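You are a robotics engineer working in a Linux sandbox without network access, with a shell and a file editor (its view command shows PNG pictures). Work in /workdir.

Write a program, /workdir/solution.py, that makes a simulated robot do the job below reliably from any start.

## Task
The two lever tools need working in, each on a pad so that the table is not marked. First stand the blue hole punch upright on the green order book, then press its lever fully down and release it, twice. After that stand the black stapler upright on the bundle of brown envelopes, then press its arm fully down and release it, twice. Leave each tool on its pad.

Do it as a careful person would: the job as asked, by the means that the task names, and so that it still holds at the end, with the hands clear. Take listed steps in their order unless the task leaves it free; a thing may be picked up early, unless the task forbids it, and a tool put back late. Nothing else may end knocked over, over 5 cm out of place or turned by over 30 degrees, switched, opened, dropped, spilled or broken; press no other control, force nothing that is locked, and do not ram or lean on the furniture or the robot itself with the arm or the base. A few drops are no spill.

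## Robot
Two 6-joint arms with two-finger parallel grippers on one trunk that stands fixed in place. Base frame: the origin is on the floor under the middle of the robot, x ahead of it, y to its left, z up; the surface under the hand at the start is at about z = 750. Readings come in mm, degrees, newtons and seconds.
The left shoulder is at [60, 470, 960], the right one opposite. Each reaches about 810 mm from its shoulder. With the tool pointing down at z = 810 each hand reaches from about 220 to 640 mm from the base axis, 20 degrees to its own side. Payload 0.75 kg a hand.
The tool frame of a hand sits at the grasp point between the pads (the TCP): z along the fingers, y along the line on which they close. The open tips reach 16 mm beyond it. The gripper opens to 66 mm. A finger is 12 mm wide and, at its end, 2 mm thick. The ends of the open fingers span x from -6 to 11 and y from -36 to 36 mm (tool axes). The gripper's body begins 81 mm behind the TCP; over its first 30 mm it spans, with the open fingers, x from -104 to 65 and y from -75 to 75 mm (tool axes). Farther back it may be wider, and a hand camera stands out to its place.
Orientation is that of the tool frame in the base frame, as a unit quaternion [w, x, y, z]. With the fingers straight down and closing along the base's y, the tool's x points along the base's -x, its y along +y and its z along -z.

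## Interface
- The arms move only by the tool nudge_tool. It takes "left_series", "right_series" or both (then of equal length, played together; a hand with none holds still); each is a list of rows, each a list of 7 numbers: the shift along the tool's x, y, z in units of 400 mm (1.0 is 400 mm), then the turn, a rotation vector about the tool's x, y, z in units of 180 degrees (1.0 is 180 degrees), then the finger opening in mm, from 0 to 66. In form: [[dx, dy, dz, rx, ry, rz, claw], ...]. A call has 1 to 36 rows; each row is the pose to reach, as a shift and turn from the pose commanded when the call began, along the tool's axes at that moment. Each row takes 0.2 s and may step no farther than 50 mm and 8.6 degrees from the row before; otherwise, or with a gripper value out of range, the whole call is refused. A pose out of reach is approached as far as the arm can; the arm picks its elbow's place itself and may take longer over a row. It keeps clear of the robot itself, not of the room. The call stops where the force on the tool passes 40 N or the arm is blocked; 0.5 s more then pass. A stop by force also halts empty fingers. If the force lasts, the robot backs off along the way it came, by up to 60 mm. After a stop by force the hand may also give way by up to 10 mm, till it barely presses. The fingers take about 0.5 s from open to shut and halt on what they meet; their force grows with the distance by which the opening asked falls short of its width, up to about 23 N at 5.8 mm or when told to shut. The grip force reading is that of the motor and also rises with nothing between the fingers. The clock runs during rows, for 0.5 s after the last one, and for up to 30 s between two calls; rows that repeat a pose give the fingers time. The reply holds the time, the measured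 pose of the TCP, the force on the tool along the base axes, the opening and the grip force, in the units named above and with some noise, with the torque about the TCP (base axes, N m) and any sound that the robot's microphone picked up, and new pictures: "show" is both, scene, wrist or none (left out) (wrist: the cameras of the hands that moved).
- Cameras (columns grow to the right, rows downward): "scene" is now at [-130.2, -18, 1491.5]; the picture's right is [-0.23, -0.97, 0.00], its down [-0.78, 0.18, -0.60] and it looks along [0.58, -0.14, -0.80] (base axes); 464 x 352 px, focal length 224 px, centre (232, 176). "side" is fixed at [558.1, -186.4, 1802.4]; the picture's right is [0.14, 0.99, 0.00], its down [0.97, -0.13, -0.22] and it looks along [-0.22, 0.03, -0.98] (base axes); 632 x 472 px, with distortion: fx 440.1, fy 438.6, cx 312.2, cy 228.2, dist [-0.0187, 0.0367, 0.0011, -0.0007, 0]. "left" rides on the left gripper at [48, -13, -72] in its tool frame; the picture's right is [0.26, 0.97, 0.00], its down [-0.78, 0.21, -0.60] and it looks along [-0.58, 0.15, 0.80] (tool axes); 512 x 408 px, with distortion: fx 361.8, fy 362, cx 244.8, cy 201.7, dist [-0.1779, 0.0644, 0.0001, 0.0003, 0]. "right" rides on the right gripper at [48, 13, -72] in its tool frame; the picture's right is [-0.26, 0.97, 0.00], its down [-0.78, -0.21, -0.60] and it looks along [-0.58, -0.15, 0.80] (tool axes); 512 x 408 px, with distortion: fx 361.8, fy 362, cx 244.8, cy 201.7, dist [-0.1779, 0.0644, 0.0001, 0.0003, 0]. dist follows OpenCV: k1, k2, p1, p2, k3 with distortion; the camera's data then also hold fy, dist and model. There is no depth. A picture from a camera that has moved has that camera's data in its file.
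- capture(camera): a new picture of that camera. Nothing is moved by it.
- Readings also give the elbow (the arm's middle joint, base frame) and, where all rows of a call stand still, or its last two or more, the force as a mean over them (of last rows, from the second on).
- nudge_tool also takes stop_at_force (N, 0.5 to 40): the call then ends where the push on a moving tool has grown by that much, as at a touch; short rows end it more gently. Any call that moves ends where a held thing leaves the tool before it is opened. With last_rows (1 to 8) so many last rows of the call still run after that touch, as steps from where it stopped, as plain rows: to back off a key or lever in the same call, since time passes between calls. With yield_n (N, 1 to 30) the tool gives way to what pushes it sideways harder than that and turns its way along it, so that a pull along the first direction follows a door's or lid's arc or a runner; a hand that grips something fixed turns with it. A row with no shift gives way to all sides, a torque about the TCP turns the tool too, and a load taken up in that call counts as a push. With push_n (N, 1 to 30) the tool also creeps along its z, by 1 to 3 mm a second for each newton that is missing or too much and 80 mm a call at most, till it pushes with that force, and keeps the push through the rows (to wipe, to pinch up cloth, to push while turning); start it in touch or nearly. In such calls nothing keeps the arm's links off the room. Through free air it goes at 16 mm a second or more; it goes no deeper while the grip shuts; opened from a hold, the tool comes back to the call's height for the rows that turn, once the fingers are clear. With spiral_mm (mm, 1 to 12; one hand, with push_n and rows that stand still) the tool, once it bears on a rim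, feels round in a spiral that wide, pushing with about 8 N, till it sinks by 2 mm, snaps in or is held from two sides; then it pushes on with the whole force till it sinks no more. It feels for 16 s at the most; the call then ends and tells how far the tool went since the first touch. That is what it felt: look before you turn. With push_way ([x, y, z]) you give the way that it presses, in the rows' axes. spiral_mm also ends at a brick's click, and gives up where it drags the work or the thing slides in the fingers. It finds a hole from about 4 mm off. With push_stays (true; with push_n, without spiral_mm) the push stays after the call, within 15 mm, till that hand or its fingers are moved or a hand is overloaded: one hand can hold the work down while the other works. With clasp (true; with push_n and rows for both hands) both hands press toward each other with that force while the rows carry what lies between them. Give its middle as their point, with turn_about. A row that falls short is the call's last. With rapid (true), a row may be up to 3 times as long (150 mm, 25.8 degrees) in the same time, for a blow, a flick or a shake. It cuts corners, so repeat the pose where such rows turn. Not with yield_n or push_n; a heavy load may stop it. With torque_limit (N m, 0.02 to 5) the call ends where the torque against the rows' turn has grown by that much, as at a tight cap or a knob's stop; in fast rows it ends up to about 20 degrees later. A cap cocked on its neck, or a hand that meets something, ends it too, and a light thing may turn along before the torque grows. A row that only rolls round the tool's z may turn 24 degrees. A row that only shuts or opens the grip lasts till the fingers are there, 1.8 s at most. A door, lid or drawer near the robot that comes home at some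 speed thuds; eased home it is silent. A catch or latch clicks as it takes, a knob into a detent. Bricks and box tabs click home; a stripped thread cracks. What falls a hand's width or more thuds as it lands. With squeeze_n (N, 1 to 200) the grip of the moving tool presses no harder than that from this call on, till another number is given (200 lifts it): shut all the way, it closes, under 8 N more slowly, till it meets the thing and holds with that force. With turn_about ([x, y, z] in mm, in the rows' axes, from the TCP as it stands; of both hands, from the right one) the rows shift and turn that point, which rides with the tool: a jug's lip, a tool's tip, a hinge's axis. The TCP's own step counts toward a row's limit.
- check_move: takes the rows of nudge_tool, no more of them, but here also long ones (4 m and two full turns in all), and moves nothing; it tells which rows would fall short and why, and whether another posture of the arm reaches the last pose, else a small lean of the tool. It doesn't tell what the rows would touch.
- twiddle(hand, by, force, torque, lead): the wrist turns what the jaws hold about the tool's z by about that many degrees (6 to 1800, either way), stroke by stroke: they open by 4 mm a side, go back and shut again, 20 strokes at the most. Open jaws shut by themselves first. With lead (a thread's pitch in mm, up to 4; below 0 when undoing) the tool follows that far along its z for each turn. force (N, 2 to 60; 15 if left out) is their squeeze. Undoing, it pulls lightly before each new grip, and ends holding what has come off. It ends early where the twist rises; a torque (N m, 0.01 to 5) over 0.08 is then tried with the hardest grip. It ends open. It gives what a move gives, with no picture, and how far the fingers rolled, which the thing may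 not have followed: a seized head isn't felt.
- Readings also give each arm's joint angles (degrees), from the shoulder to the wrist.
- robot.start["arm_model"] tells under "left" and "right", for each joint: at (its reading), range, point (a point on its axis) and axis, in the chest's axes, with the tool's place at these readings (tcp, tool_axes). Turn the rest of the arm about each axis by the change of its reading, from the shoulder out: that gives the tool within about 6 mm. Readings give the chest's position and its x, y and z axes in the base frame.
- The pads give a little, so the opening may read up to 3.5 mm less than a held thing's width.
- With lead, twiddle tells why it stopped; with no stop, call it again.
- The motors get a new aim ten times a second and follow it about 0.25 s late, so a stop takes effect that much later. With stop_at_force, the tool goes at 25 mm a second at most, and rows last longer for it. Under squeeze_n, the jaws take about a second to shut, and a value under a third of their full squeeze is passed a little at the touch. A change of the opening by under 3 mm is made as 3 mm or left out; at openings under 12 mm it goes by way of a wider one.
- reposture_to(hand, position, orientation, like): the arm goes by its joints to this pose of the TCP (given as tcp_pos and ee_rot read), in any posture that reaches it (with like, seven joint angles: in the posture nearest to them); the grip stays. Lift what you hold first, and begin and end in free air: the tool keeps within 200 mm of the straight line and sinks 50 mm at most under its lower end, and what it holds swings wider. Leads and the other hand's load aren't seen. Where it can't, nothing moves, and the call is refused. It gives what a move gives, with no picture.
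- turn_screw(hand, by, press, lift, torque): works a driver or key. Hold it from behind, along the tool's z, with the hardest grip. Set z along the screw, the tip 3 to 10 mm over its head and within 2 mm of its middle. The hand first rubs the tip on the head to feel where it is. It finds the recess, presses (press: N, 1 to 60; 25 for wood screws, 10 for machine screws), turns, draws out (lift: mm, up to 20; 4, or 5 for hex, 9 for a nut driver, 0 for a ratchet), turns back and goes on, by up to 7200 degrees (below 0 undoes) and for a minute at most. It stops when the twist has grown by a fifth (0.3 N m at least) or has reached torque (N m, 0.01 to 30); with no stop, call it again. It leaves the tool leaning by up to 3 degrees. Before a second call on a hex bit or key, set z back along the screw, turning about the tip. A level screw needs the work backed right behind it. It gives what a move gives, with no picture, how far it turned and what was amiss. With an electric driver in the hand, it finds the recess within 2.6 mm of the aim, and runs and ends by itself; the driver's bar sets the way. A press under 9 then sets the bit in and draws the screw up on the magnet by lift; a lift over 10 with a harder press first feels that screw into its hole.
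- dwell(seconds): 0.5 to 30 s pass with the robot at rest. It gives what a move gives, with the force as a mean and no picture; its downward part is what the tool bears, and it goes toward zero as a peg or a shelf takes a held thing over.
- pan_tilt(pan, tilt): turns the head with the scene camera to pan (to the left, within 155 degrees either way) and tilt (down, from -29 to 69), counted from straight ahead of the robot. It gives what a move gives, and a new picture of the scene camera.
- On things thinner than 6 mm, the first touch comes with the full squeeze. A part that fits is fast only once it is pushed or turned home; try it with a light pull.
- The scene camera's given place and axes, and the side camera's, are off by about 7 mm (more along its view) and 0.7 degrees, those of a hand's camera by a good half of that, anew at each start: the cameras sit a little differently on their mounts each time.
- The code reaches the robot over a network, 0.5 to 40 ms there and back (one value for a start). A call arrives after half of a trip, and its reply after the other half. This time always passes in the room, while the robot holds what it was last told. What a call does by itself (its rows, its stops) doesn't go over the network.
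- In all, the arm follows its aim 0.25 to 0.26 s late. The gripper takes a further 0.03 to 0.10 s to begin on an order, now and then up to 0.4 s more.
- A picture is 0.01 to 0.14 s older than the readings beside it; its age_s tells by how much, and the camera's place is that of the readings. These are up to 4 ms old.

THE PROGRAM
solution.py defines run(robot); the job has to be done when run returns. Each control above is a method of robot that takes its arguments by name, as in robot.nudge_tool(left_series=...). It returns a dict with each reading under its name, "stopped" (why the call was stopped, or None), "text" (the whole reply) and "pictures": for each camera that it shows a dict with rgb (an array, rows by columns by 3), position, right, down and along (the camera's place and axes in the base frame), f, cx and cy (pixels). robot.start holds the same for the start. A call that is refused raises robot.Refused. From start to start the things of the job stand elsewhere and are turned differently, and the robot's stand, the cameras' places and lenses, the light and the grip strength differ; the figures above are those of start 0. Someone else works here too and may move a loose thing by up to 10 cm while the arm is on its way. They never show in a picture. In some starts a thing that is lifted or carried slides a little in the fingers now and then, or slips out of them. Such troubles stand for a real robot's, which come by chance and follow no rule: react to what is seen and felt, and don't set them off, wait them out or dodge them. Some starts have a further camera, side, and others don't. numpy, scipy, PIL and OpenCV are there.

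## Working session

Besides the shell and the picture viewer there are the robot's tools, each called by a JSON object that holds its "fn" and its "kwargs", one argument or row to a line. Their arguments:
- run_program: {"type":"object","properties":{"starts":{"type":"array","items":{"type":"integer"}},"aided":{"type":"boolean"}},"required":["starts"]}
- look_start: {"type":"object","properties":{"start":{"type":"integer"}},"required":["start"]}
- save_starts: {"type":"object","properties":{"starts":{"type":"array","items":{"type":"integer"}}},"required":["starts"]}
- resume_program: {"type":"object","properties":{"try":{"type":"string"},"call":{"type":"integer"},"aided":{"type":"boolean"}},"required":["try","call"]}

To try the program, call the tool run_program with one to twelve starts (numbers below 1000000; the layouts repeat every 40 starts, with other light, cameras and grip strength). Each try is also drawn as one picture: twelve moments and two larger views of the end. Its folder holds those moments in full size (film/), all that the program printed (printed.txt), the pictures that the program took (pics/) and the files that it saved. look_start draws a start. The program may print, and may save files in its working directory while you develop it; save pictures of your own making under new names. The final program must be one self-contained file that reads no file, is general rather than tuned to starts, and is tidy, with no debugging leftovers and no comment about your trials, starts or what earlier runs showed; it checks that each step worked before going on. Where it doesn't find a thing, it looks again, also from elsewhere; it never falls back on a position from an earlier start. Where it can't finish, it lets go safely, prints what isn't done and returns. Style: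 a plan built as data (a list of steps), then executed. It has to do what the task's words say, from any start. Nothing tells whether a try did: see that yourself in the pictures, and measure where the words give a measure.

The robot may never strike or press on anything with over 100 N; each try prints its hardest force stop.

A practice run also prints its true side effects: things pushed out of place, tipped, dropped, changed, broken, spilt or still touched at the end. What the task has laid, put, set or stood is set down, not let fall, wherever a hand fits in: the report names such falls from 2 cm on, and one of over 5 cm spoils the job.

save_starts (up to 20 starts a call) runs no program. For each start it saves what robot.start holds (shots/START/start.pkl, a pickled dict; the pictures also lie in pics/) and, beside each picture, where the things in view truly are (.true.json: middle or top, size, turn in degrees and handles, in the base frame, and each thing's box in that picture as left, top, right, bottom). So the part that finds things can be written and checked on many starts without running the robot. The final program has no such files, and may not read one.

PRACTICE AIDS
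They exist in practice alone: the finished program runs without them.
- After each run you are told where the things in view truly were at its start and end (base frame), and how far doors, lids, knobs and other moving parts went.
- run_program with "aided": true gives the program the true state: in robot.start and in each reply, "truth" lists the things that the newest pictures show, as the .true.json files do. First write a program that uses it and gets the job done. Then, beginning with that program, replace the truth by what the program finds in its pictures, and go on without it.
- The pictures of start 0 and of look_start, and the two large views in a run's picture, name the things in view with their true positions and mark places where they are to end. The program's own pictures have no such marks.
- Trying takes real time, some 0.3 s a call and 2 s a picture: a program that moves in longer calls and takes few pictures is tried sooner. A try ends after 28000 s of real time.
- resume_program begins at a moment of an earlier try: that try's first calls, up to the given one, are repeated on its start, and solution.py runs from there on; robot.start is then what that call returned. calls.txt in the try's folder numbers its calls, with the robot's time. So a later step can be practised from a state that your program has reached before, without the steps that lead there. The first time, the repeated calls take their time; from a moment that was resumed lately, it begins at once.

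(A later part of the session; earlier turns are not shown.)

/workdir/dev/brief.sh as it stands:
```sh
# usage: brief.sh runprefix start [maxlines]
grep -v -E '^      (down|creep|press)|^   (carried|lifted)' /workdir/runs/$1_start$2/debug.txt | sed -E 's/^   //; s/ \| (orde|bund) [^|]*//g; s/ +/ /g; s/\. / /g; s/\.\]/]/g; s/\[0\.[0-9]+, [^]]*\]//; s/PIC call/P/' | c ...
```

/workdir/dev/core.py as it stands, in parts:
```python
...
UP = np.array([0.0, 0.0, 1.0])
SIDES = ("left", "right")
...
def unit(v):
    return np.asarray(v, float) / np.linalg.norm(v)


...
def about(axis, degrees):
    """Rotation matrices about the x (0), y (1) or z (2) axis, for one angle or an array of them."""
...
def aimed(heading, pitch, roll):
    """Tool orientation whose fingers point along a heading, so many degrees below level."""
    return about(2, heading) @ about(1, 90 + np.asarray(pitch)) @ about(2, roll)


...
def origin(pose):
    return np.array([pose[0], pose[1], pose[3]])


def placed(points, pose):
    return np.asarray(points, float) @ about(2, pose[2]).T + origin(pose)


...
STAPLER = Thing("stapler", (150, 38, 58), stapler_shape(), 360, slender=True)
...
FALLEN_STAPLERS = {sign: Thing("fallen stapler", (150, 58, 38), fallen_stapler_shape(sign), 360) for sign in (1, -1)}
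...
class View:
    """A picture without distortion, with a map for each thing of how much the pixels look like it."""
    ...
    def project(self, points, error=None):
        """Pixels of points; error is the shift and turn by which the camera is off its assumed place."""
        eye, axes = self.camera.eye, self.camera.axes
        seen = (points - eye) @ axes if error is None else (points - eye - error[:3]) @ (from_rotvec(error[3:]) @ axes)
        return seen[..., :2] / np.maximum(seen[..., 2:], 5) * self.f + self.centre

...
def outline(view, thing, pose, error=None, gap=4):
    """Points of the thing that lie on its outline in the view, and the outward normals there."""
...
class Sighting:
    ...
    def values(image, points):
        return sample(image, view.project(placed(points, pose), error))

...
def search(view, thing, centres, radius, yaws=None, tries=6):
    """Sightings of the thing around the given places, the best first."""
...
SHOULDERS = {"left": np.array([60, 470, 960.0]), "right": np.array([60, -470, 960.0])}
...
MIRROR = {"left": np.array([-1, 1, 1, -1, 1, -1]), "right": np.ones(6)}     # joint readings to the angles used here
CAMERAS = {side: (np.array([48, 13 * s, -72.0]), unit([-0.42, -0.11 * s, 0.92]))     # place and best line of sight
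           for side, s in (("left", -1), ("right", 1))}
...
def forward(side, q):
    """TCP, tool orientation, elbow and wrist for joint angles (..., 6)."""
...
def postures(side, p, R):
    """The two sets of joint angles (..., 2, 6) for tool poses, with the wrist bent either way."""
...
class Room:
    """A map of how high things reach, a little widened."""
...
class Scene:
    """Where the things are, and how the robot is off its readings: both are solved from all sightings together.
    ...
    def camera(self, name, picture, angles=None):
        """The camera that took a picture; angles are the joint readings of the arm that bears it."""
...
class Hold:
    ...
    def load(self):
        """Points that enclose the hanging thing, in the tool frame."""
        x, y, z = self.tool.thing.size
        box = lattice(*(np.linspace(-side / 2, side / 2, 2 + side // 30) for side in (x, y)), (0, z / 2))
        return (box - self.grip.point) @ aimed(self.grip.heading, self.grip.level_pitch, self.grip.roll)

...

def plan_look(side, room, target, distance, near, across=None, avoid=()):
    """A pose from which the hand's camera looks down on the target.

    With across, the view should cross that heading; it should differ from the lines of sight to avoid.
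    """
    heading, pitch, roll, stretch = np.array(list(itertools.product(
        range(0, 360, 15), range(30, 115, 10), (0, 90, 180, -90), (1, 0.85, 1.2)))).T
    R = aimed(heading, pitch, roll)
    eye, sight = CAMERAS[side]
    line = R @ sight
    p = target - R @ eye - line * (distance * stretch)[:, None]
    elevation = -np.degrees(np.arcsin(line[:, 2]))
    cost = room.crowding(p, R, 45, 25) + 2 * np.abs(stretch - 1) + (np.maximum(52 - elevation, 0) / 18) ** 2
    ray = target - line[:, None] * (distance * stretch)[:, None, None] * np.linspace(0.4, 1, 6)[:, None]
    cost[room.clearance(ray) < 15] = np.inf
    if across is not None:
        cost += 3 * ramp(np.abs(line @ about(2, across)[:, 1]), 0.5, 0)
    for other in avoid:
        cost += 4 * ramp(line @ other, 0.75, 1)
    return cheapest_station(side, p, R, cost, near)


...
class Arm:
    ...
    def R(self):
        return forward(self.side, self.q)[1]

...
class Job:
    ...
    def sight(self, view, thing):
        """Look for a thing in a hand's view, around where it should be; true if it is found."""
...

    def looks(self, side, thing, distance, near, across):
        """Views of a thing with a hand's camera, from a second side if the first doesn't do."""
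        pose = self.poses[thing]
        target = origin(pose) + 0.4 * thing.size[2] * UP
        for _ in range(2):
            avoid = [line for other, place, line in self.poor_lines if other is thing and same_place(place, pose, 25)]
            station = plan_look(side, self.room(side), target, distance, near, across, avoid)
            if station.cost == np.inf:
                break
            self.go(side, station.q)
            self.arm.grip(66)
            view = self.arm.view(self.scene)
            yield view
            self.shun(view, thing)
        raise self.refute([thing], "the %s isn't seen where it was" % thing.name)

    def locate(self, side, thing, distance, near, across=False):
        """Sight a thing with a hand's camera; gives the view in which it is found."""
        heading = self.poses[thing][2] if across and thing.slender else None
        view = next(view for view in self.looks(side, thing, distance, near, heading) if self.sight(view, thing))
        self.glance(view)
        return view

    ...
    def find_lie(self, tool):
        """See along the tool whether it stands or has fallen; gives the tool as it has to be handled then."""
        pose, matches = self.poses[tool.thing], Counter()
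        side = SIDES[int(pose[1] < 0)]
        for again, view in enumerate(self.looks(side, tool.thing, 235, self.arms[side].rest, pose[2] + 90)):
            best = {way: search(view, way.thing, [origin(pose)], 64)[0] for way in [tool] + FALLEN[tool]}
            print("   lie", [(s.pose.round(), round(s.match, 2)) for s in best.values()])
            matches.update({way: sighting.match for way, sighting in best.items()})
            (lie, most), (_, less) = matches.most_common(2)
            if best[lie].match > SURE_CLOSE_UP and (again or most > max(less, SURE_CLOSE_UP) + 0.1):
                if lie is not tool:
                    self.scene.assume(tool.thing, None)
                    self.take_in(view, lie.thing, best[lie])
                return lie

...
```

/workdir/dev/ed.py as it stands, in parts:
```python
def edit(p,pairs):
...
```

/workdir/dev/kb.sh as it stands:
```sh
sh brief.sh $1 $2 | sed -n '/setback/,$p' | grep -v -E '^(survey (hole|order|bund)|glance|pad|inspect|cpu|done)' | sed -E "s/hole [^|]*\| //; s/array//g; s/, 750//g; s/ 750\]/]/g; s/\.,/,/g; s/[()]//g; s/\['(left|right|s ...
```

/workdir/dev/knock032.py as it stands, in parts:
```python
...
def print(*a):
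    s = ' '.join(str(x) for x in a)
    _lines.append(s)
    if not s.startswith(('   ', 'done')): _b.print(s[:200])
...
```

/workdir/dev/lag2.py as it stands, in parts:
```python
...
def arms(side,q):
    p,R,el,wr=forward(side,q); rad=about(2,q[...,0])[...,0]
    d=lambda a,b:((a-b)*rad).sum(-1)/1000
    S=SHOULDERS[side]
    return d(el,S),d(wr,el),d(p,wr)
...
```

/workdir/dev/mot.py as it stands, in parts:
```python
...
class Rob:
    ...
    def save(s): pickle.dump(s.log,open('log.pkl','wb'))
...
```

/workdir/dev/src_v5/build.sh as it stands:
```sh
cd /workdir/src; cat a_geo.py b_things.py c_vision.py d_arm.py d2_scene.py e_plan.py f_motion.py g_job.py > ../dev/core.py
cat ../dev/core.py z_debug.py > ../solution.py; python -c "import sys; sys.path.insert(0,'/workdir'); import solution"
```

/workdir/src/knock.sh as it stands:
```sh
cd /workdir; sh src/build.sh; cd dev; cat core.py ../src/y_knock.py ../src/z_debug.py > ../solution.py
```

{"fn": "run_program", "kwargs": {
  "starts": [1121,1133,1136,1142,1149,1152,1155,1158],
  "aided": true
}}

```text
start 1121: the program ran to its end; ended at 154 s after 101 calls; force stops 0; side effects: none; picture: runs/033_start1121/film.png
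truly, at the start (base frame, mm): hole punch middle [284.0, -199.0, 769.0], turned 144.0 degrees; order book middle [616.0, -172.0, 756.0], turned 80.0 degrees; hole punch lever middle [290.0, -191.0, 808.0], turned to -0.0 degrees (shut 0.0, open 16.0); stapler middle [455.0, 76.0, 766.0], turned 79.0 degrees; bundle of envelopes middle [602.0, 127.0, 757.0], turned -110.0 degrees; stapler arm middle [455.0, 77.0, 791.0], turned to -0.0 degrees (shut 0.0, open 9.0); wave pouch middle [622.0, -381.0, 759.0], its own corners [[505.0, -310.0, 762.0], [509.0, -456.0, 766.0], [552.0, -477.0, 762.0], [806.0, -368.0, 762.0]], 96% lying open
truly, at the end (base frame, mm): hole punch middle [284.0, -199.0, 769.0], turned 144.0 degrees; order book middle [616.0, -172.0, 756.0], turned 80.0 degrees; hole punch lever middle [290.0, -191.0, 808.0], turned to -0.0 degrees (shut 0.0, open 16.0); stapler middle [604.0, 128.0, 780.0], turned 107.0 degrees; bundle of envelopes middle [602.0, 127.0, 757.0], turned -110.0 degrees; stapler arm middle [603.0, 129.0, 805.0], turned to -0.0 degrees (shut 0.0, open 9.0); owl pouch middle [708.0, 363.0, 759.0], its own corners [[598.0, 442.0, 759.0], [591.0, 298.0, 769.0], [624.0, 274.0, 750.0], [891.0, 360.0, 762.0]], 97% lying open; tag cord middle [751.0, 20.0, 751.0]; tag cord middle [763.0, 33.0, 753.0]; tag cord middle [762.0, -1.0, 751.0]; tag cord middle [782.0, 32.0, 754.0]; tag cord middle [783.0, 31.0, 752.0]; tag cord middle [796.0, 42.0, 755.0]; tag cord middle [798.0, 55.0, 752.0]; toothbrush middle [809.0, 154.0, 758.0], turned 70.0 degrees; tag cord middle [798.0, 41.0, 757.0]
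truly, parts that move: hole punch lever turns from 0 (shut) to 16 (open) degrees: -0 at the start, -0 to -0 on the way, -0 at the end; stapler arm turns from 0 (shut) to 9 (open) degrees: -0 at the start, -0 to 1.9 on the way, -0 at the end
setback (stand the stapler on the envelopes): knocked

start 1133: the program ran to its end; ended at 689 s after 298 calls; force stops 0; side effects: none; picture: runs/033_start1133/film.png
truly, at the start (base frame, mm): hole punch middle [289.0, -214.0, 769.0], turned -83.0 degrees; order book middle [554.0, -146.0, 756.0], turned 96.0 degrees; hole punch lever middle [279.0, -215.0, 808.0], turned to -0.0 degrees (shut 0.0, open 16.0); stapler middle [317.0, 283.0, 766.0], turned -89.0 degrees; bundle of envelopes middle [490.0, 133.0, 757.0], turned 18.0 degrees; stapler arm middle [317.0, 282.0, 791.0], turned to -0.0 degrees (shut 0.0, open 9.0)
truly, at the end (base frame, mm): hole punch middle [289.0, -214.0, 769.0], turned -83.0 degrees; order book middle [554.0, -146.0, 756.0], turned 96.0 degrees; hole punch lever middle [279.0, -215.0, 808.0], turned to -0.0 degrees (shut 0.0, open 16.0); stapler middle [472.0, 128.0, 780.0], turned -161.0 degrees; bundle of envelopes middle [490.0, 133.0, 757.0], turned 18.0 degrees; stapler arm middle [471.0, 127.0, 805.0], turned to -0.0 degrees (shut 0.0, open 9.0); owl pouch middle [708.0, 363.0, 759.0], its own corners [[597.0, 442.0, 759.0], [591.0, 298.0, 769.0], [624.0, 274.0, 750.0], [891.0, 360.0, 762.0]], 97% lying open
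truly, parts that move: hole punch lever turns from 0 (shut) to 16 (open) degrees: -0 at the start, -0 to -0 on the way, -0 at the end; stapler arm turns from 0 (shut) to 9 (open) degrees: -0 at the start, -0 to 9 on the way, -0 at the end
setback (stand the stapler on the envelopes): knocked
setback (stand the stapler on the envelopes): the stapler isn't seen where it was
setback (stand the stapler on the envelopes): the stapler isn't seen where it was
setback (stand the stapler on the envelopes): the stapler isn't seen where it was
setback (stand the stapler on the envelopes): the stapler isn't seen where it was

start 1136: the program ran to its end; ended at 207 s after 139 calls; force stops 0; side effects: none; picture: runs/033_start1136/film.png
truly, at the start (base frame, mm): hole punch middle [359.0, -330.0, 769.0], turned 179.0 degrees; order book middle [508.0, -79.0, 756.0], turned 89.0 degrees; hole punch lever middle [359.0, -320.0, 808.0], turned to -0.0 degrees (shut 0.0, open 16.0); stapler middle [338.0, 96.0, 766.0], turned 158.0 degrees; bundle of envelopes middle [646.0, 101.0, 757.0], turned -12.0 degrees; stapler arm middle [337.0, 96.0, 791.0], turned to -0.0 degrees (shut 0.0, open 9.0)
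truly, at the end (base frame, mm): hole punch middle [359.0, -330.0, 769.0], turned 179.0 degrees; order book middle [508.0, -79.0, 756.0], turned 89.0 degrees; hole punch lever middle [359.0, -320.0, 808.0], turned to -0.0 degrees (shut 0.0, open 16.0); stapler middle [632.0, 102.0, 780.0], turned 161.0 degrees; bundle of envelopes middle [647.0, 100.0, 757.0], turned -12.0 degrees; stapler arm middle [631.0, 102.0, 805.0], turned to -0.0 degrees (shut 0.0, open 9.0); owl pouch middle [758.0, 313.0, 759.0], its own corners [[648.0, 392.0, 759.0], [641.0, 248.0, 769.0], [674.0, 224.0, 750.0], [941.0, 310.0, 762.0]], 97% lying open; toothbrush middle [859.0, 104.0, 758.0], turned 70.0 degrees; tag cord middle [881.0, 93.0, 751.0]; tag cord middle [872.0, 37.0, 758.0]; tag cord middle [813.0, -17.0, 753.0]; hang tag middle [966.0, 330.0, 803.0], turned -77.0 degrees; tag cord middle [801.0, -30.0, 751.0]; tag cord middle [895.0, 56.0, 758.0]; tag cord middle [848.0, 5.0, 752.0]; tag cord middle [881.0, 35.0, 758.0]
truly, parts that move: hole punch lever turns from 0 (shut) to 16 (open) degrees: -0 at the start, -0 to -0 on the way, -0 at the end; stapler arm turns from 0 (shut) to 9 (open) degrees: -0 at the start, -0 to 6.7 on the way, -0 at the end
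setback (stand the stapler on the envelopes): knocked

start 1142: the program ran to its end; ended at 185 s after 134 calls; force stops 0; side effects: none; picture: runs/033_start1142/film.png
truly, at the start (base frame, mm): hole punch middle [343.0, -227.0, 769.0], turned -6.0 degrees; order book middle [646.0, -198.0, 756.0], turned -106.0 degrees; hole punch lever middle [342.0, -237.0, 808.0], turned to -0.0 degrees (shut 0.0, open 16.0); stapler middle [368.0, 90.0, 766.0], turned -28.0 degrees; bundle of envelopes middle [592.0, 62.0, 757.0], turned 118.0 degrees; stapler arm middle [369.0, 89.0, 791.0], turned to -0.0 degrees (shut 0.0, open 9.0); wave pouch middle [622.0, -430.0, 759.0], its own corners [[505.0, -360.0, 762.0], [509.0, -506.0, 766.0], [552.0, -527.0, 762.0], [806.0, -417.0, 762.0]], 96% lying open
truly, at the end (base frame, mm): hole punch middle [343.0, -227.0, 769.0], turned -6.0 degrees; order book middle [646.0, -198.0, 756.0], turned -106.0 degrees; hole punch lever middle [342.0, -237.0, 808.0], turned to -0.0 degrees (shut 0.0, open 16.0); stapler middle [578.0, 62.0, 780.0], turned -54.0 degrees; bundle of envelopes middle [593.0, 61.0, 757.0], turned 118.0 degrees; stapler arm middle [579.0, 61.0, 805.0], turned to -0.0 degrees (shut 0.0, open 9.0); tag cord middle [751.0, -30.0, 751.0]; tag cord middle [763.0, -17.0, 753.0]; tag cord middle [762.0, -51.0, 751.0]; tag cord middle [782.0, -17.0, 754.0]; tag cord middle [783.0, -19.0, 752.0]; owl pouch middle [708.0, 313.0, 759.0], its own corners [[597.0, 392.0, 759.0], [591.0, 248.0, 769.0], [624.0, 224.0, 750.0], [891.0, 310.0, 762.0]], 97% lying open; tag cord middle [796.0, -8.0, 755.0]; tag cord middle [798.0, 5.0, 752.0]; tag cord middle [798.0, -9.0, 757.0]; toothbrush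 middle [809.0, 105.0, 758.0], turned 70.0 degrees
truly, parts that move: hole punch lever turns from 0 (shut) to 16 (open) degrees: -0 at the start, -0 to -0 on the way, -0 at the end; stapler arm turns from 0 (shut) to 9 (open) degrees: -0 at the start, -0 to 1.3 on the way, -0 at the end
setback (stand the stapler on the envelopes): knocked

start 1149: the program ran to its end; ended at 136 s after 92 calls; force stops 0; side effects: none; picture: runs/033_start1149/film.png
truly, at the start (base frame, mm): hole punch middle [341.0, -265.0, 769.0], turned -43.0 degrees; order book middle [530.0, -218.0, 756.0], turned -10.0 degrees; hole punch lever middle [334.0, -273.0, 808.0], turned to -0.0 degrees (shut 0.0, open 16.0); stapler middle [388.0, 112.0, 766.0], turned 60.0 degrees; bundle of envelopes middle [626.0, 83.0, 757.0], turned -56.0 degrees; stapler arm middle [389.0, 113.0, 791.0], turned to -0.0 degrees (shut 0.0, open 9.0)
truly, at the end (base frame, mm): hole punch middle [341.0, -265.0, 769.0], turned -43.0 degrees; order book middle [530.0, -218.0, 756.0], turned -10.0 degrees; hole punch lever middle [334.0, -273.0, 808.0], turned to -0.0 degrees (shut 0.0, open 16.0); stapler middle [620.0, 83.0, 780.0], turned 131.0 degrees; bundle of envelopes middle [626.0, 83.0, 757.0], turned -56.0 degrees; stapler arm middle [619.0, 84.0, 805.0], turned to -0.0 degrees (shut 0.0, open 9.0); owl pouch middle [758.0, 313.0, 759.0], its own corners [[648.0, 392.0, 759.0], [641.0, 248.0, 769.0], [674.0, 224.0, 750.0], [941.0, 310.0, 762.0]], 97% lying open; tag cord middle [801.0, -30.0, 751.0]; tag cord middle [813.0, -17.0, 753.0]; tag cord middle [812.0, -51.0, 751.0]; tag cord middle [832.0, -18.0, 754.0]; tag cord middle [833.0, -19.0, 752.0];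 tag cord middle [846.0, -8.0, 755.0]; tag cord middle [848.0, 5.0, 752.0]; tag cord middle [848.0, -9.0, 757.0]
truly, parts that move: hole punch lever turns from 0 (shut) to 16 (open) degrees: -0 at the start, -0 to -0 on the way, -0 at the end; stapler arm turns from 0 (shut) to 9 (open) degrees: -0 at the start, -0 to 3.2 on the way, -0 at the end
setback (stand the stapler on the envelopes): knocked

start 1152: the program ran to its end; ended at 229 s after 171 calls; force stops 0; side effects: none; picture: runs/033_start1152/film.png
truly, at the start (base frame, mm): hole punch middle [269.0, -97.0, 769.0], turned 101.0 degrees; order book middle [593.0, -65.0, 756.0], turned 176.0 degrees; hole punch lever middle [279.0, -95.0, 808.0], turned to -0.0 degrees (shut 0.0, open 16.0); stapler middle [268.0, 150.0, 766.0], turned 114.0 degrees; bundle of envelopes middle [586.0, 170.0, 757.0], turned -6.0 degrees; stapler arm middle [267.0, 151.0, 791.0], turned to -0.0 degrees (shut 0.0, open 9.0)
truly, at the end (base frame, mm): hole punch middle [269.0, -97.0, 769.0], turned 101.0 degrees; order book middle [593.0, -65.0, 756.0], turned 176.0 degrees; hole punch lever middle [279.0, -95.0, 808.0], turned to -0.0 degrees (shut 0.0, open 16.0); stapler middle [585.0, 167.0, 780.0], turned 174.0 degrees; bundle of envelopes middle [587.0, 169.0, 757.0], turned -6.0 degrees; stapler arm middle [584.0, 167.0, 805.0], turned to -0.0 degrees (shut 0.0, open 9.0); owl pouch middle [708.0, 363.0, 759.0], its own corners [[597.0, 442.0, 759.0], [591.0, 298.0, 769.0], [624.0, 274.0, 750.0], [891.0, 360.0, 762.0]], 97% lying open; toothbrush middle [809.0, 155.0, 758.0], turned 70.0 degrees; tag cord middle [831.0, 143.0, 751.0]; tag cord middle [763.0, 33.0, 753.0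]; tag cord middle [822.0, 88.0, 758.0]; tag cord middle [751.0, 20.0, 751.0]; hang tag middle [916.0, 380.0, 803.0], turned -77.0 degrees; tag cord middle [798.0, 55.0, 752.0]; oblong thank-you sticker middle [893.0, 217.0, 759.0], its own corners [[886.0, 241.0, 760.0], [872.0, 203.0, 754.0], [900.0, 193.0, 759.0], [913.0, 230.0, 765.0]], 100% lying open; tag cord middle [845.0, 106.0, 758.0]
truly, parts that move: hole punch lever turns from 0 (shut) to 16 (open) degrees: -0 at the start, -0 to -0 on the way, -0 at the end; stapler arm turns from 0 (shut) to 9 (open) degrees: -0 at the start, -0 to 9 on the way, -0 at the end
setback (stand the stapler on the envelopes): knocked

start 1155: the program ran to its end; ended at 374 s after 254 calls; force stops 0; side effects: none; picture: runs/033_start1155/film.png
truly, at the start (base frame, mm): hole punch middle [306.0, -298.0, 769.0], turned 24.0 degrees; order book middle [603.0, -152.0, 756.0], turned 55.0 degrees; hole punch lever middle [310.0, -308.0, 808.0], turned to -0.0 degrees (shut 0.0, open 16.0); stapler middle [301.0, 312.0, 766.0], turned 114.0 degrees; bundle of envelopes middle [542.0, 143.0, 757.0], turned -174.0 degrees; stapler arm middle [300.0, 313.0, 791.0], turned to -0.0 degrees (shut 0.0, open 9.0)
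truly, at the end (base frame, mm): hole punch middle [306.0, -298.0, 769.0], turned 24.0 degrees; order book middle [603.0, -152.0, 756.0], turned 55.0 degrees; hole punch lever middle [310.0, -308.0, 808.0], turned to -0.0 degrees (shut 0.0, open 16.0); stapler middle [536.0, 146.0, 780.0], turned 5.0 degrees; bundle of envelopes middle [543.0, 143.0, 757.0], turned -175.0 degrees; stapler arm middle [538.0, 146.0, 805.0], turned to -0.0 degrees (shut 0.0, open 9.0); owl pouch middle [708.0, 363.0, 759.0], its own corners [[597.0, 442.0, 759.0], [591.0, 298.0, 769.0], [624.0, 274.0, 750.0], [891.0, 360.0, 762.0]], 97% lying open; toothbrush middle [809.0, 155.0, 758.0], turned 70.0 degrees; tag cord middle [763.0, 33.0, 753.0]; tag cord middle [751.0, 20.0, 751.0]
truly, parts that move: hole punch lever turns from 0 (shut) to 16 (open) degrees: -0 at the start, -0 to -0 on the way, -0 at the end; stapler arm turns from 0 (shut) to 9 (open) degrees: -0 at the start, -0 to 9 on the way, -0 at the end
setback (stand the stapler on the envelopes): knocked
setback (stand the stapler on the envelopes): the fingers met something on their way
setback (stand the stapler on the envelopes): the fingers missed the stapler
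setback (stand the stapler on the envelopes): the stapler isn't seen where it was

start 1158: the program ran to its end; ended at 136 s after 91 calls; force stops 0; side effects: none; picture: runs/033_start1158/film.png
truly, at the start (base frame, mm): hole punch middle [270.0, -148.0, 769.0], turned 8.0 degrees; order book middle [513.0, -111.0, 756.0], turned -91.0 degrees; hole punch lever middle [271.0, -158.0, 808.0], turned to -0.0 degrees (shut 0.0, open 16.0); stapler middle [316.0, 29.0, 766.0], turned -127.0 degrees; bundle of envelopes middle [520.0, 125.0, 757.0], turned 163.0 degrees; stapler arm middle [315.0, 28.0, 791.0], turned to -0.0 degrees (shut 0.0, open 9.0)
truly, at the end (base frame, mm): hole punch middle [270.0, -148.0, 769.0], turned 8.0 degrees; order book middle [513.0, -111.0, 756.0], turned -91.0 degrees; hole punch lever middle [271.0, -158.0, 808.0], turned to -0.0 degrees (shut 0.0, open 16.0); stapler middle [519.0, 125.0, 780.0], turned -17.0 degrees; bundle of envelopes middle [521.0, 124.0, 757.0], turned 163.0 degrees; stapler arm middle [520.0, 125.0, 805.0], turned to -0.0 degrees (shut 0.0, open 9.0); owl pouch middle [708.0, 313.0, 759.0], its own corners [[597.0, 392.0, 759.0], [591.0, 248.0, 769.0], [624.0, 224.0, 750.0], [891.0, 310.0, 762.0]], 97% lying open; toothbrush middle [809.0, 105.0, 758.0], turned 70.0 degrees; tag cord middle [831.0, 93.0, 751.0]; tag cord middle [763.0, -17.0, 753.0]; hang tag middle [916.0, 330.0, 803.0], turned -77.0 degrees; tag cord middle [822.0, 38.0, 758.0]; tag cord middle [751.0, -30.0, 751.0]; tag cord middle [798.0, 5.0, 752.0]
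truly, parts that move: hole punch lever turns from 0 (shut) to 16 (open) degrees: -0 at the start, -0 to -0 on the way, -0 at the end; stapler arm turns from 0 (shut) to 9 (open) degrees: -0 at the start, -0 to 2.7 on the way, -0 at the end
setback (stand the stapler on the envelopes): knocked
```

```bash
cd /workdir/dev; echo == 1133; sh kb.sh 033 1133 1 400 | grep -v '^P' | grep -v 'survey stapler \[ *[67]' | head -36; sh kb.sh 033 1133 1 3; echo == 1155; sh kb.sh 033 1155 1 52
```

```text
== 1133
SB: knocked
survey stapler [387 256 -98] 0.75 1.0
lie [[381, 263, -99.], 0.53, [388, 253, 82.], 0.34, [379, 259, -98.], 0.39]
look stapler [ 372 256 -103] 0.42  1.0
look stapler [ 380 228 -111] 0.33  0.77
look stapler [ 380 228 -111] 0.33  0.77
look stapler [ 391 260 -107] 0.35  0.74
look stapler [ 391 260 -107] 0.35  0.74
SB: the stapler isn't seen where it was
survey stapler [384 253 -98] 0.74 1.0
lie [[385, 262, -98.], 0.55, [393, 253, 83.], 0.34, [383, 258, -97.], 0.42]
look stapler [376 260 -98] 0.32  1.0
look stapler [376 260 -98] 0.32  1.0
plan left 180 75 0 [483 115 197 764] -0.5
close 42 [ -9 -49 -16] 0.1 0.22
look stapler [ 370 222 -104] 0.4  0.69
look stapler [ 363 205 -108] 0.35  0.57
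look stapler [398 235 -96] 0.15  1.0
look stapler [398 235 -96] 0.15  1.0
SB: the stapler isn't seen where it was
survey stapler [388 593 179] 0.55 0.75
lie [[381, 606, 12.], 0.15, [429, 660, 92.], 0.21, [435, 667, -83.], 0.18]
lie [[ 430, 599, -179.], 0.31, [345, 652, 90.], 0.35, [343, 668, -90.], 0.33]
SB: the stapler isn't seen where it was
survey stapler [384 254 -98] 0.75 1.0
survey stapler [393 253 -98] 0.72 1.0
survey stapler [381 258 -98] 0.7 1.0
survey stapler [384 254 -98] 0.72 1.0
survey stapler [ 878 -408 -74] 0.27 1.0
lie [[728, 282, 3.], 0.33, [732, 291, -4.], 0.25, [732, 294, 4.], 0.28]
lie [[ 691, 313, -173.], 0.26, [731, 302, -9.], 0.26, [ 734, 304, -173.], 0.28]
SB: the stapler isn't seen where it was
survey stapler [384 254 -98] 0.75 1.0
survey stapler [393 253 -98] 0.73 1.0
survey stapler [382 259 -98] 0.7 1.0
survey stapler [384 253 -98] 0.71 1.0
SB: knocked
P 52 76.2 scene stap 377,270,769 -98 t91
survey stapler [387 256 -98] 0.75 1.0
== 1155
SB: knocked
P 68 90.8 scene stap 374,251,769 117 t91
survey stapler [384 259 117] 0.78 1.0
P 72 left stap 374,251,769 117 t91
lie [[396, 256, 117.], 0.42, [393, 263, 116.], 0.42, [388, 268, -48.], 0.34]
P 75 left stap 374,251,769 117 t91
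lie [[397, 247, 118.], 0.54, [386, 276, 117.], 0.43, [393, 270, -64.], 0.43]
P 78 left stap 374,251,769 117 t91
look stapler [386 258 118] 0.46  1.0
P 81 left stap 374,251,769 117 t91
look stapler [400 256 126] 0.5  0.76
plan left 180 65 0 [547 146 185 764] -0.3
P 87 left stap 374,251,769 117 t91
close 42 [ 8 -15 -7] 0.12 0.67
P 92 left stap 374,251,769 117 t91
look stapler [399 257 125] 0.47  0.77
plan left 180 65 0 [547 146 185 764] -0.4
P 98 left stap 374,251,769 117 t91
close 42 [ 8 -15 -7] 0.12 0.67
SB: the fingers met something on their way
P 111 155.7 scene stap 374,251,769 117 t91
survey stapler [385 258 117] 0.78 1.0
P 115 left stap 374,251,769 117 t91
lie [[398, 245, 118.], 0.53, [390, 272, 117.], 0.41, [394, 268, -64.], 0.42]
P 119 left stap 374,251,769 117 t91
look stapler [393 265 128] 0.34  0.83
look stapler [393 265 128] 0.34  0.83
plan left 180 40 0 [548 146 185 764] -0.1
P 126 left stap 374,251,769 117 t91
close 42 [-21 17 -6] 0.14 0.29
P 131 left stap 374,251,769 117 t91
look stapler [382 256 119] 0.39  0.79
plan left 180 40 0 [548 146 185 764] -0.0
P 138 left stap 374,251,769 117 t91
close 42 [-9 17 0] 0.1 0.27
!! call 148 nudge_tool 214.0 ['heard: thud'] 
closed 45.4 [ 1.2 -0.2 0.9]
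SB: the fingers missed the stapler
P 155 225.8 scene stap 373,250,769 117 t91
survey stapler [386 257 117] 0.78 1.0
P 159 left stap 373,250,769 117 t91
lie [[397, 244, 118.], 0.51, [392, 268, 116.], 0.41, [394, 266, -64.], 0.42]
P 162 left stap 373,250,769 117 t91
lie [[406, 253, 127.], 0.24, [394, 259, 118.], 0.34, [400, 267, -61.], 0.29]
SB: the stapler isn't seen where it was
P 167 256.1 scene stap 373,250,769 117 t91
survey stapler [386 257 117] 0.78 1.0
P 171 left stap 373,250,769 117 t91
lie [[396, 243, 121.], 0.44, [392, 256, 117.], 0.53, [380, 250, 125.], 0.4]
P 175 left stap 373,250,769 117 t91
lie [[381, 245, -39.], 0.22, [396, 256, 116.], 0.63, [383, 255, 123.], 0.37]
P 178 left stap 373,250,769 117 t91
```

```bash
cd /workdir/dev; python - <<'EOF'
import pickle, numpy as np, cv2, types, core
from core import *
from PIL import Image
ims=[]
for s,cs in ((1133,(56,)),(1155,(72,75,171))):
    log=pickle.load(open(f'../runs/033_start{s}/log.pkl','rb'))
    for c in cs:
        while log[c][0]!='capture': c+=1
        rep=log[c][2]; side=log[c][1]['camera']; prev=log[c-1][2]
        t=[t for t in rep['truth'] if t['name']=='stapler'][0]
        ang = np.delete(prev[side + "_joint angles"], 2) * MIRROR[side]
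        pic = rep['pictures'][side]; cam = Scene().camera(side, pic, ang)
        cc=np.r_[t['centre'][:2],750]; line=unit(cc+20*UP-cam.eye)
        v = View(pic, lambda: cam, types.SimpleNamespace(width=prev[side + '_gripper_width'], p=np.array(prev[side + '_tcp_pos']), R=forward(side, ang)[1]))
        ms = [search(v, th, [cc], 64)[0] for th in [STAPLER, *FALLEN_STAPLERS.values()]]
        print(s,c,(line@about(2,t['yaw'])).round(2),[round(m.match,2) for m in ms])
        im=np.clip(v.rgb,0,255).astype(np.uint8).copy(); ev=np.dstack([(v.evidence[STAPLER]*(0.3+0.7*v.clear)*255).astype(np.uint8)]*3).copy()
        for m,th,col in zip(ms,[STAPLER, *FALLEN_STAPLERS.values()],((255,0,0),(0,255,0),(0,120,255))):
            pts,_=outline(v,th,m.pose,m.error)
            for u in v.project(placed(pts,m.pose),m.error): cv2.circle(ev,tuple(int(x) for x in u),1,col,-1)
        ims.append(np.vstack([im[20:380,100:460],ev[20:380,100:460]]))
Image.fromarray(np.hstack(ims)).save('m.png')
EOF
```

```text
1133 56 [ 0.53  0.36 -0.77] [np.float64(0.47), np.float64(0.29), np.float64(0.34)]
1155 72 [-0.52 -0.22 -0.82] [np.float64(0.42), np.float64(0.44), np.float64(0.35)]
1155 75 [ 0.49 -0.22 -0.84] [np.float64(0.57), np.float64(0.63), np.float64(0.44)]
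1155 171 [ 0.49  0.47 -0.73] [np.float64(0.4), np.float64(0.51), np.float64(0.42)]
```

View /workdir/dev/m.png

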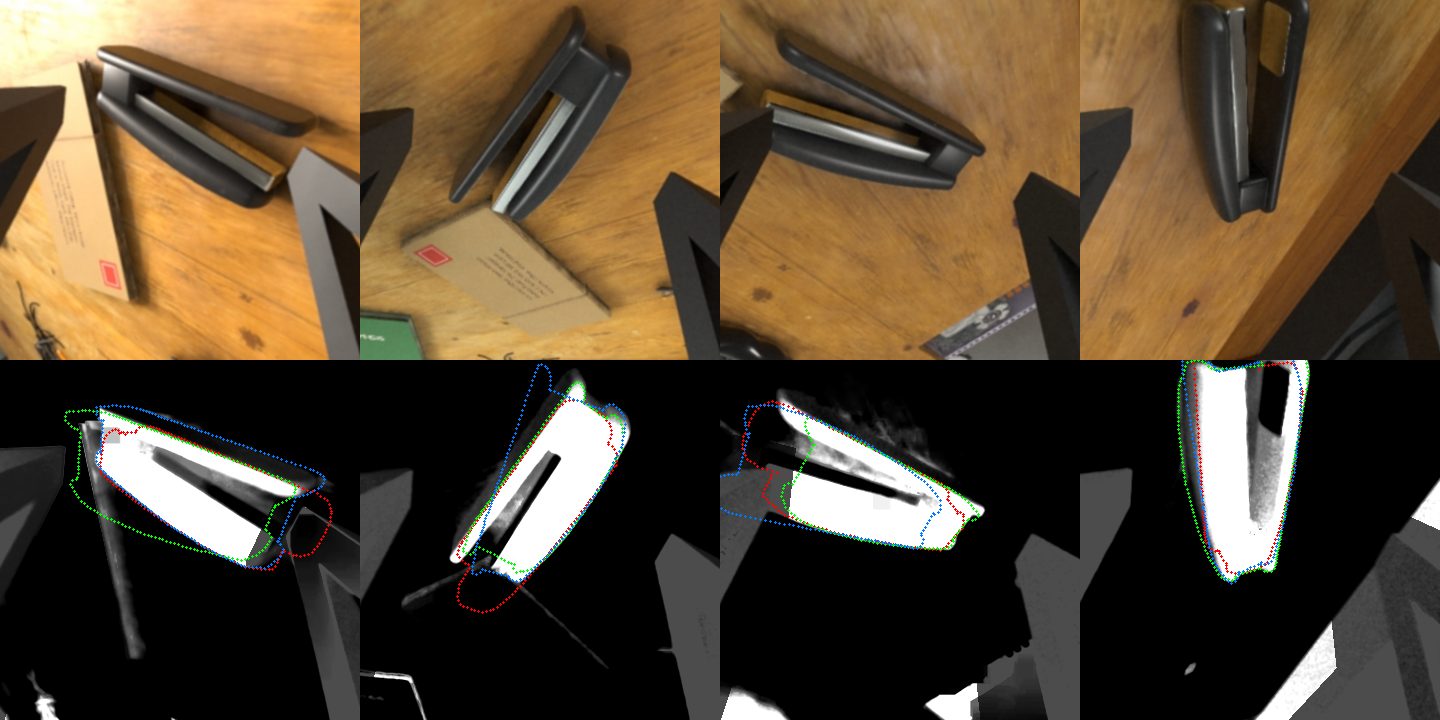

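```bash
cd /workdir/dev; python - <<'EOF'
from ed import edit
edit('e_plan.py', [
('''def plan_look(side, room, target, distance, near, across=None, avoid=()):''', '''def plan_look(side, room, target, distance, near, avoid=(), across=None, along=None):'''),
('''    With across, the view should cross that heading; it should differ from the lines of sight to avoid.''',
 '''    The view should differ from the lines of sight to avoid, and run across or along a heading if one is given.'''),
('''    for other in avoid:
''', '''    if along is not None:
        cost += 16 * np.abs(line @ about(2, along)[:, 1])
    for other in avoid:
'''),
])
edit('g_job.py', [
("def looks(self, side, thing, distance, near, across):", "def looks(self, side, thing, distance, near, **slant):"),
("distance, near, across, avoid)", "distance, near, avoid, **slant)"),
("        view = next(view for view in self.looks(side, thing, distance, near, heading) if self.sight(view, thing))",
 "        view = next(view for view in self.looks(side, thing, distance, near, across=heading) if self.sight(view, thing))"),
("self.arms[side].rest, pose[2] + 90)", "self.arms[side].rest, along=pose[2])"),
])
EOF
sh ../src/knock.sh; python - <<'EOF'
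import sys; sys.path.insert(0,'/workdir/dev')
from core import *
rng=np.random.default_rng(0)
room=Room(np.zeros(Room.SHAPE),[])
out=[]
for k in range(40):
    pose=np.array([rng.uniform(280,640),rng.uniform(-100,330),rng.uniform(-180,180),750]); side=SIDES[int(pose[1]<0)]
    rest=postures(side, SHOULDERS[side] + [150, 0, 10], aimed(0, 90, 0))[0]; av=[]; row=[]
    for _ in range(2):
        st=plan_look(side,room,origin(pose)+20*UP,235,rest,av,along=pose[2]); line=st.R@CAMERAS[side][1]; av.append(line)
        row+= list(line@about(2,pose[2]))[:2]+[st.cost]
    out.append(row)
o=np.abs(np.array(out)); print(np.percentile(o,[50,90,100],axis=0).round(2))
EOF
```

```text
[[0.44 0.01 0.55 0.29 0.01 1.19]
 [0.59 0.01 0.9  0.78 0.02 3.19]
 [0.68 0.03 1.12 0.87 0.06 3.82]]
```

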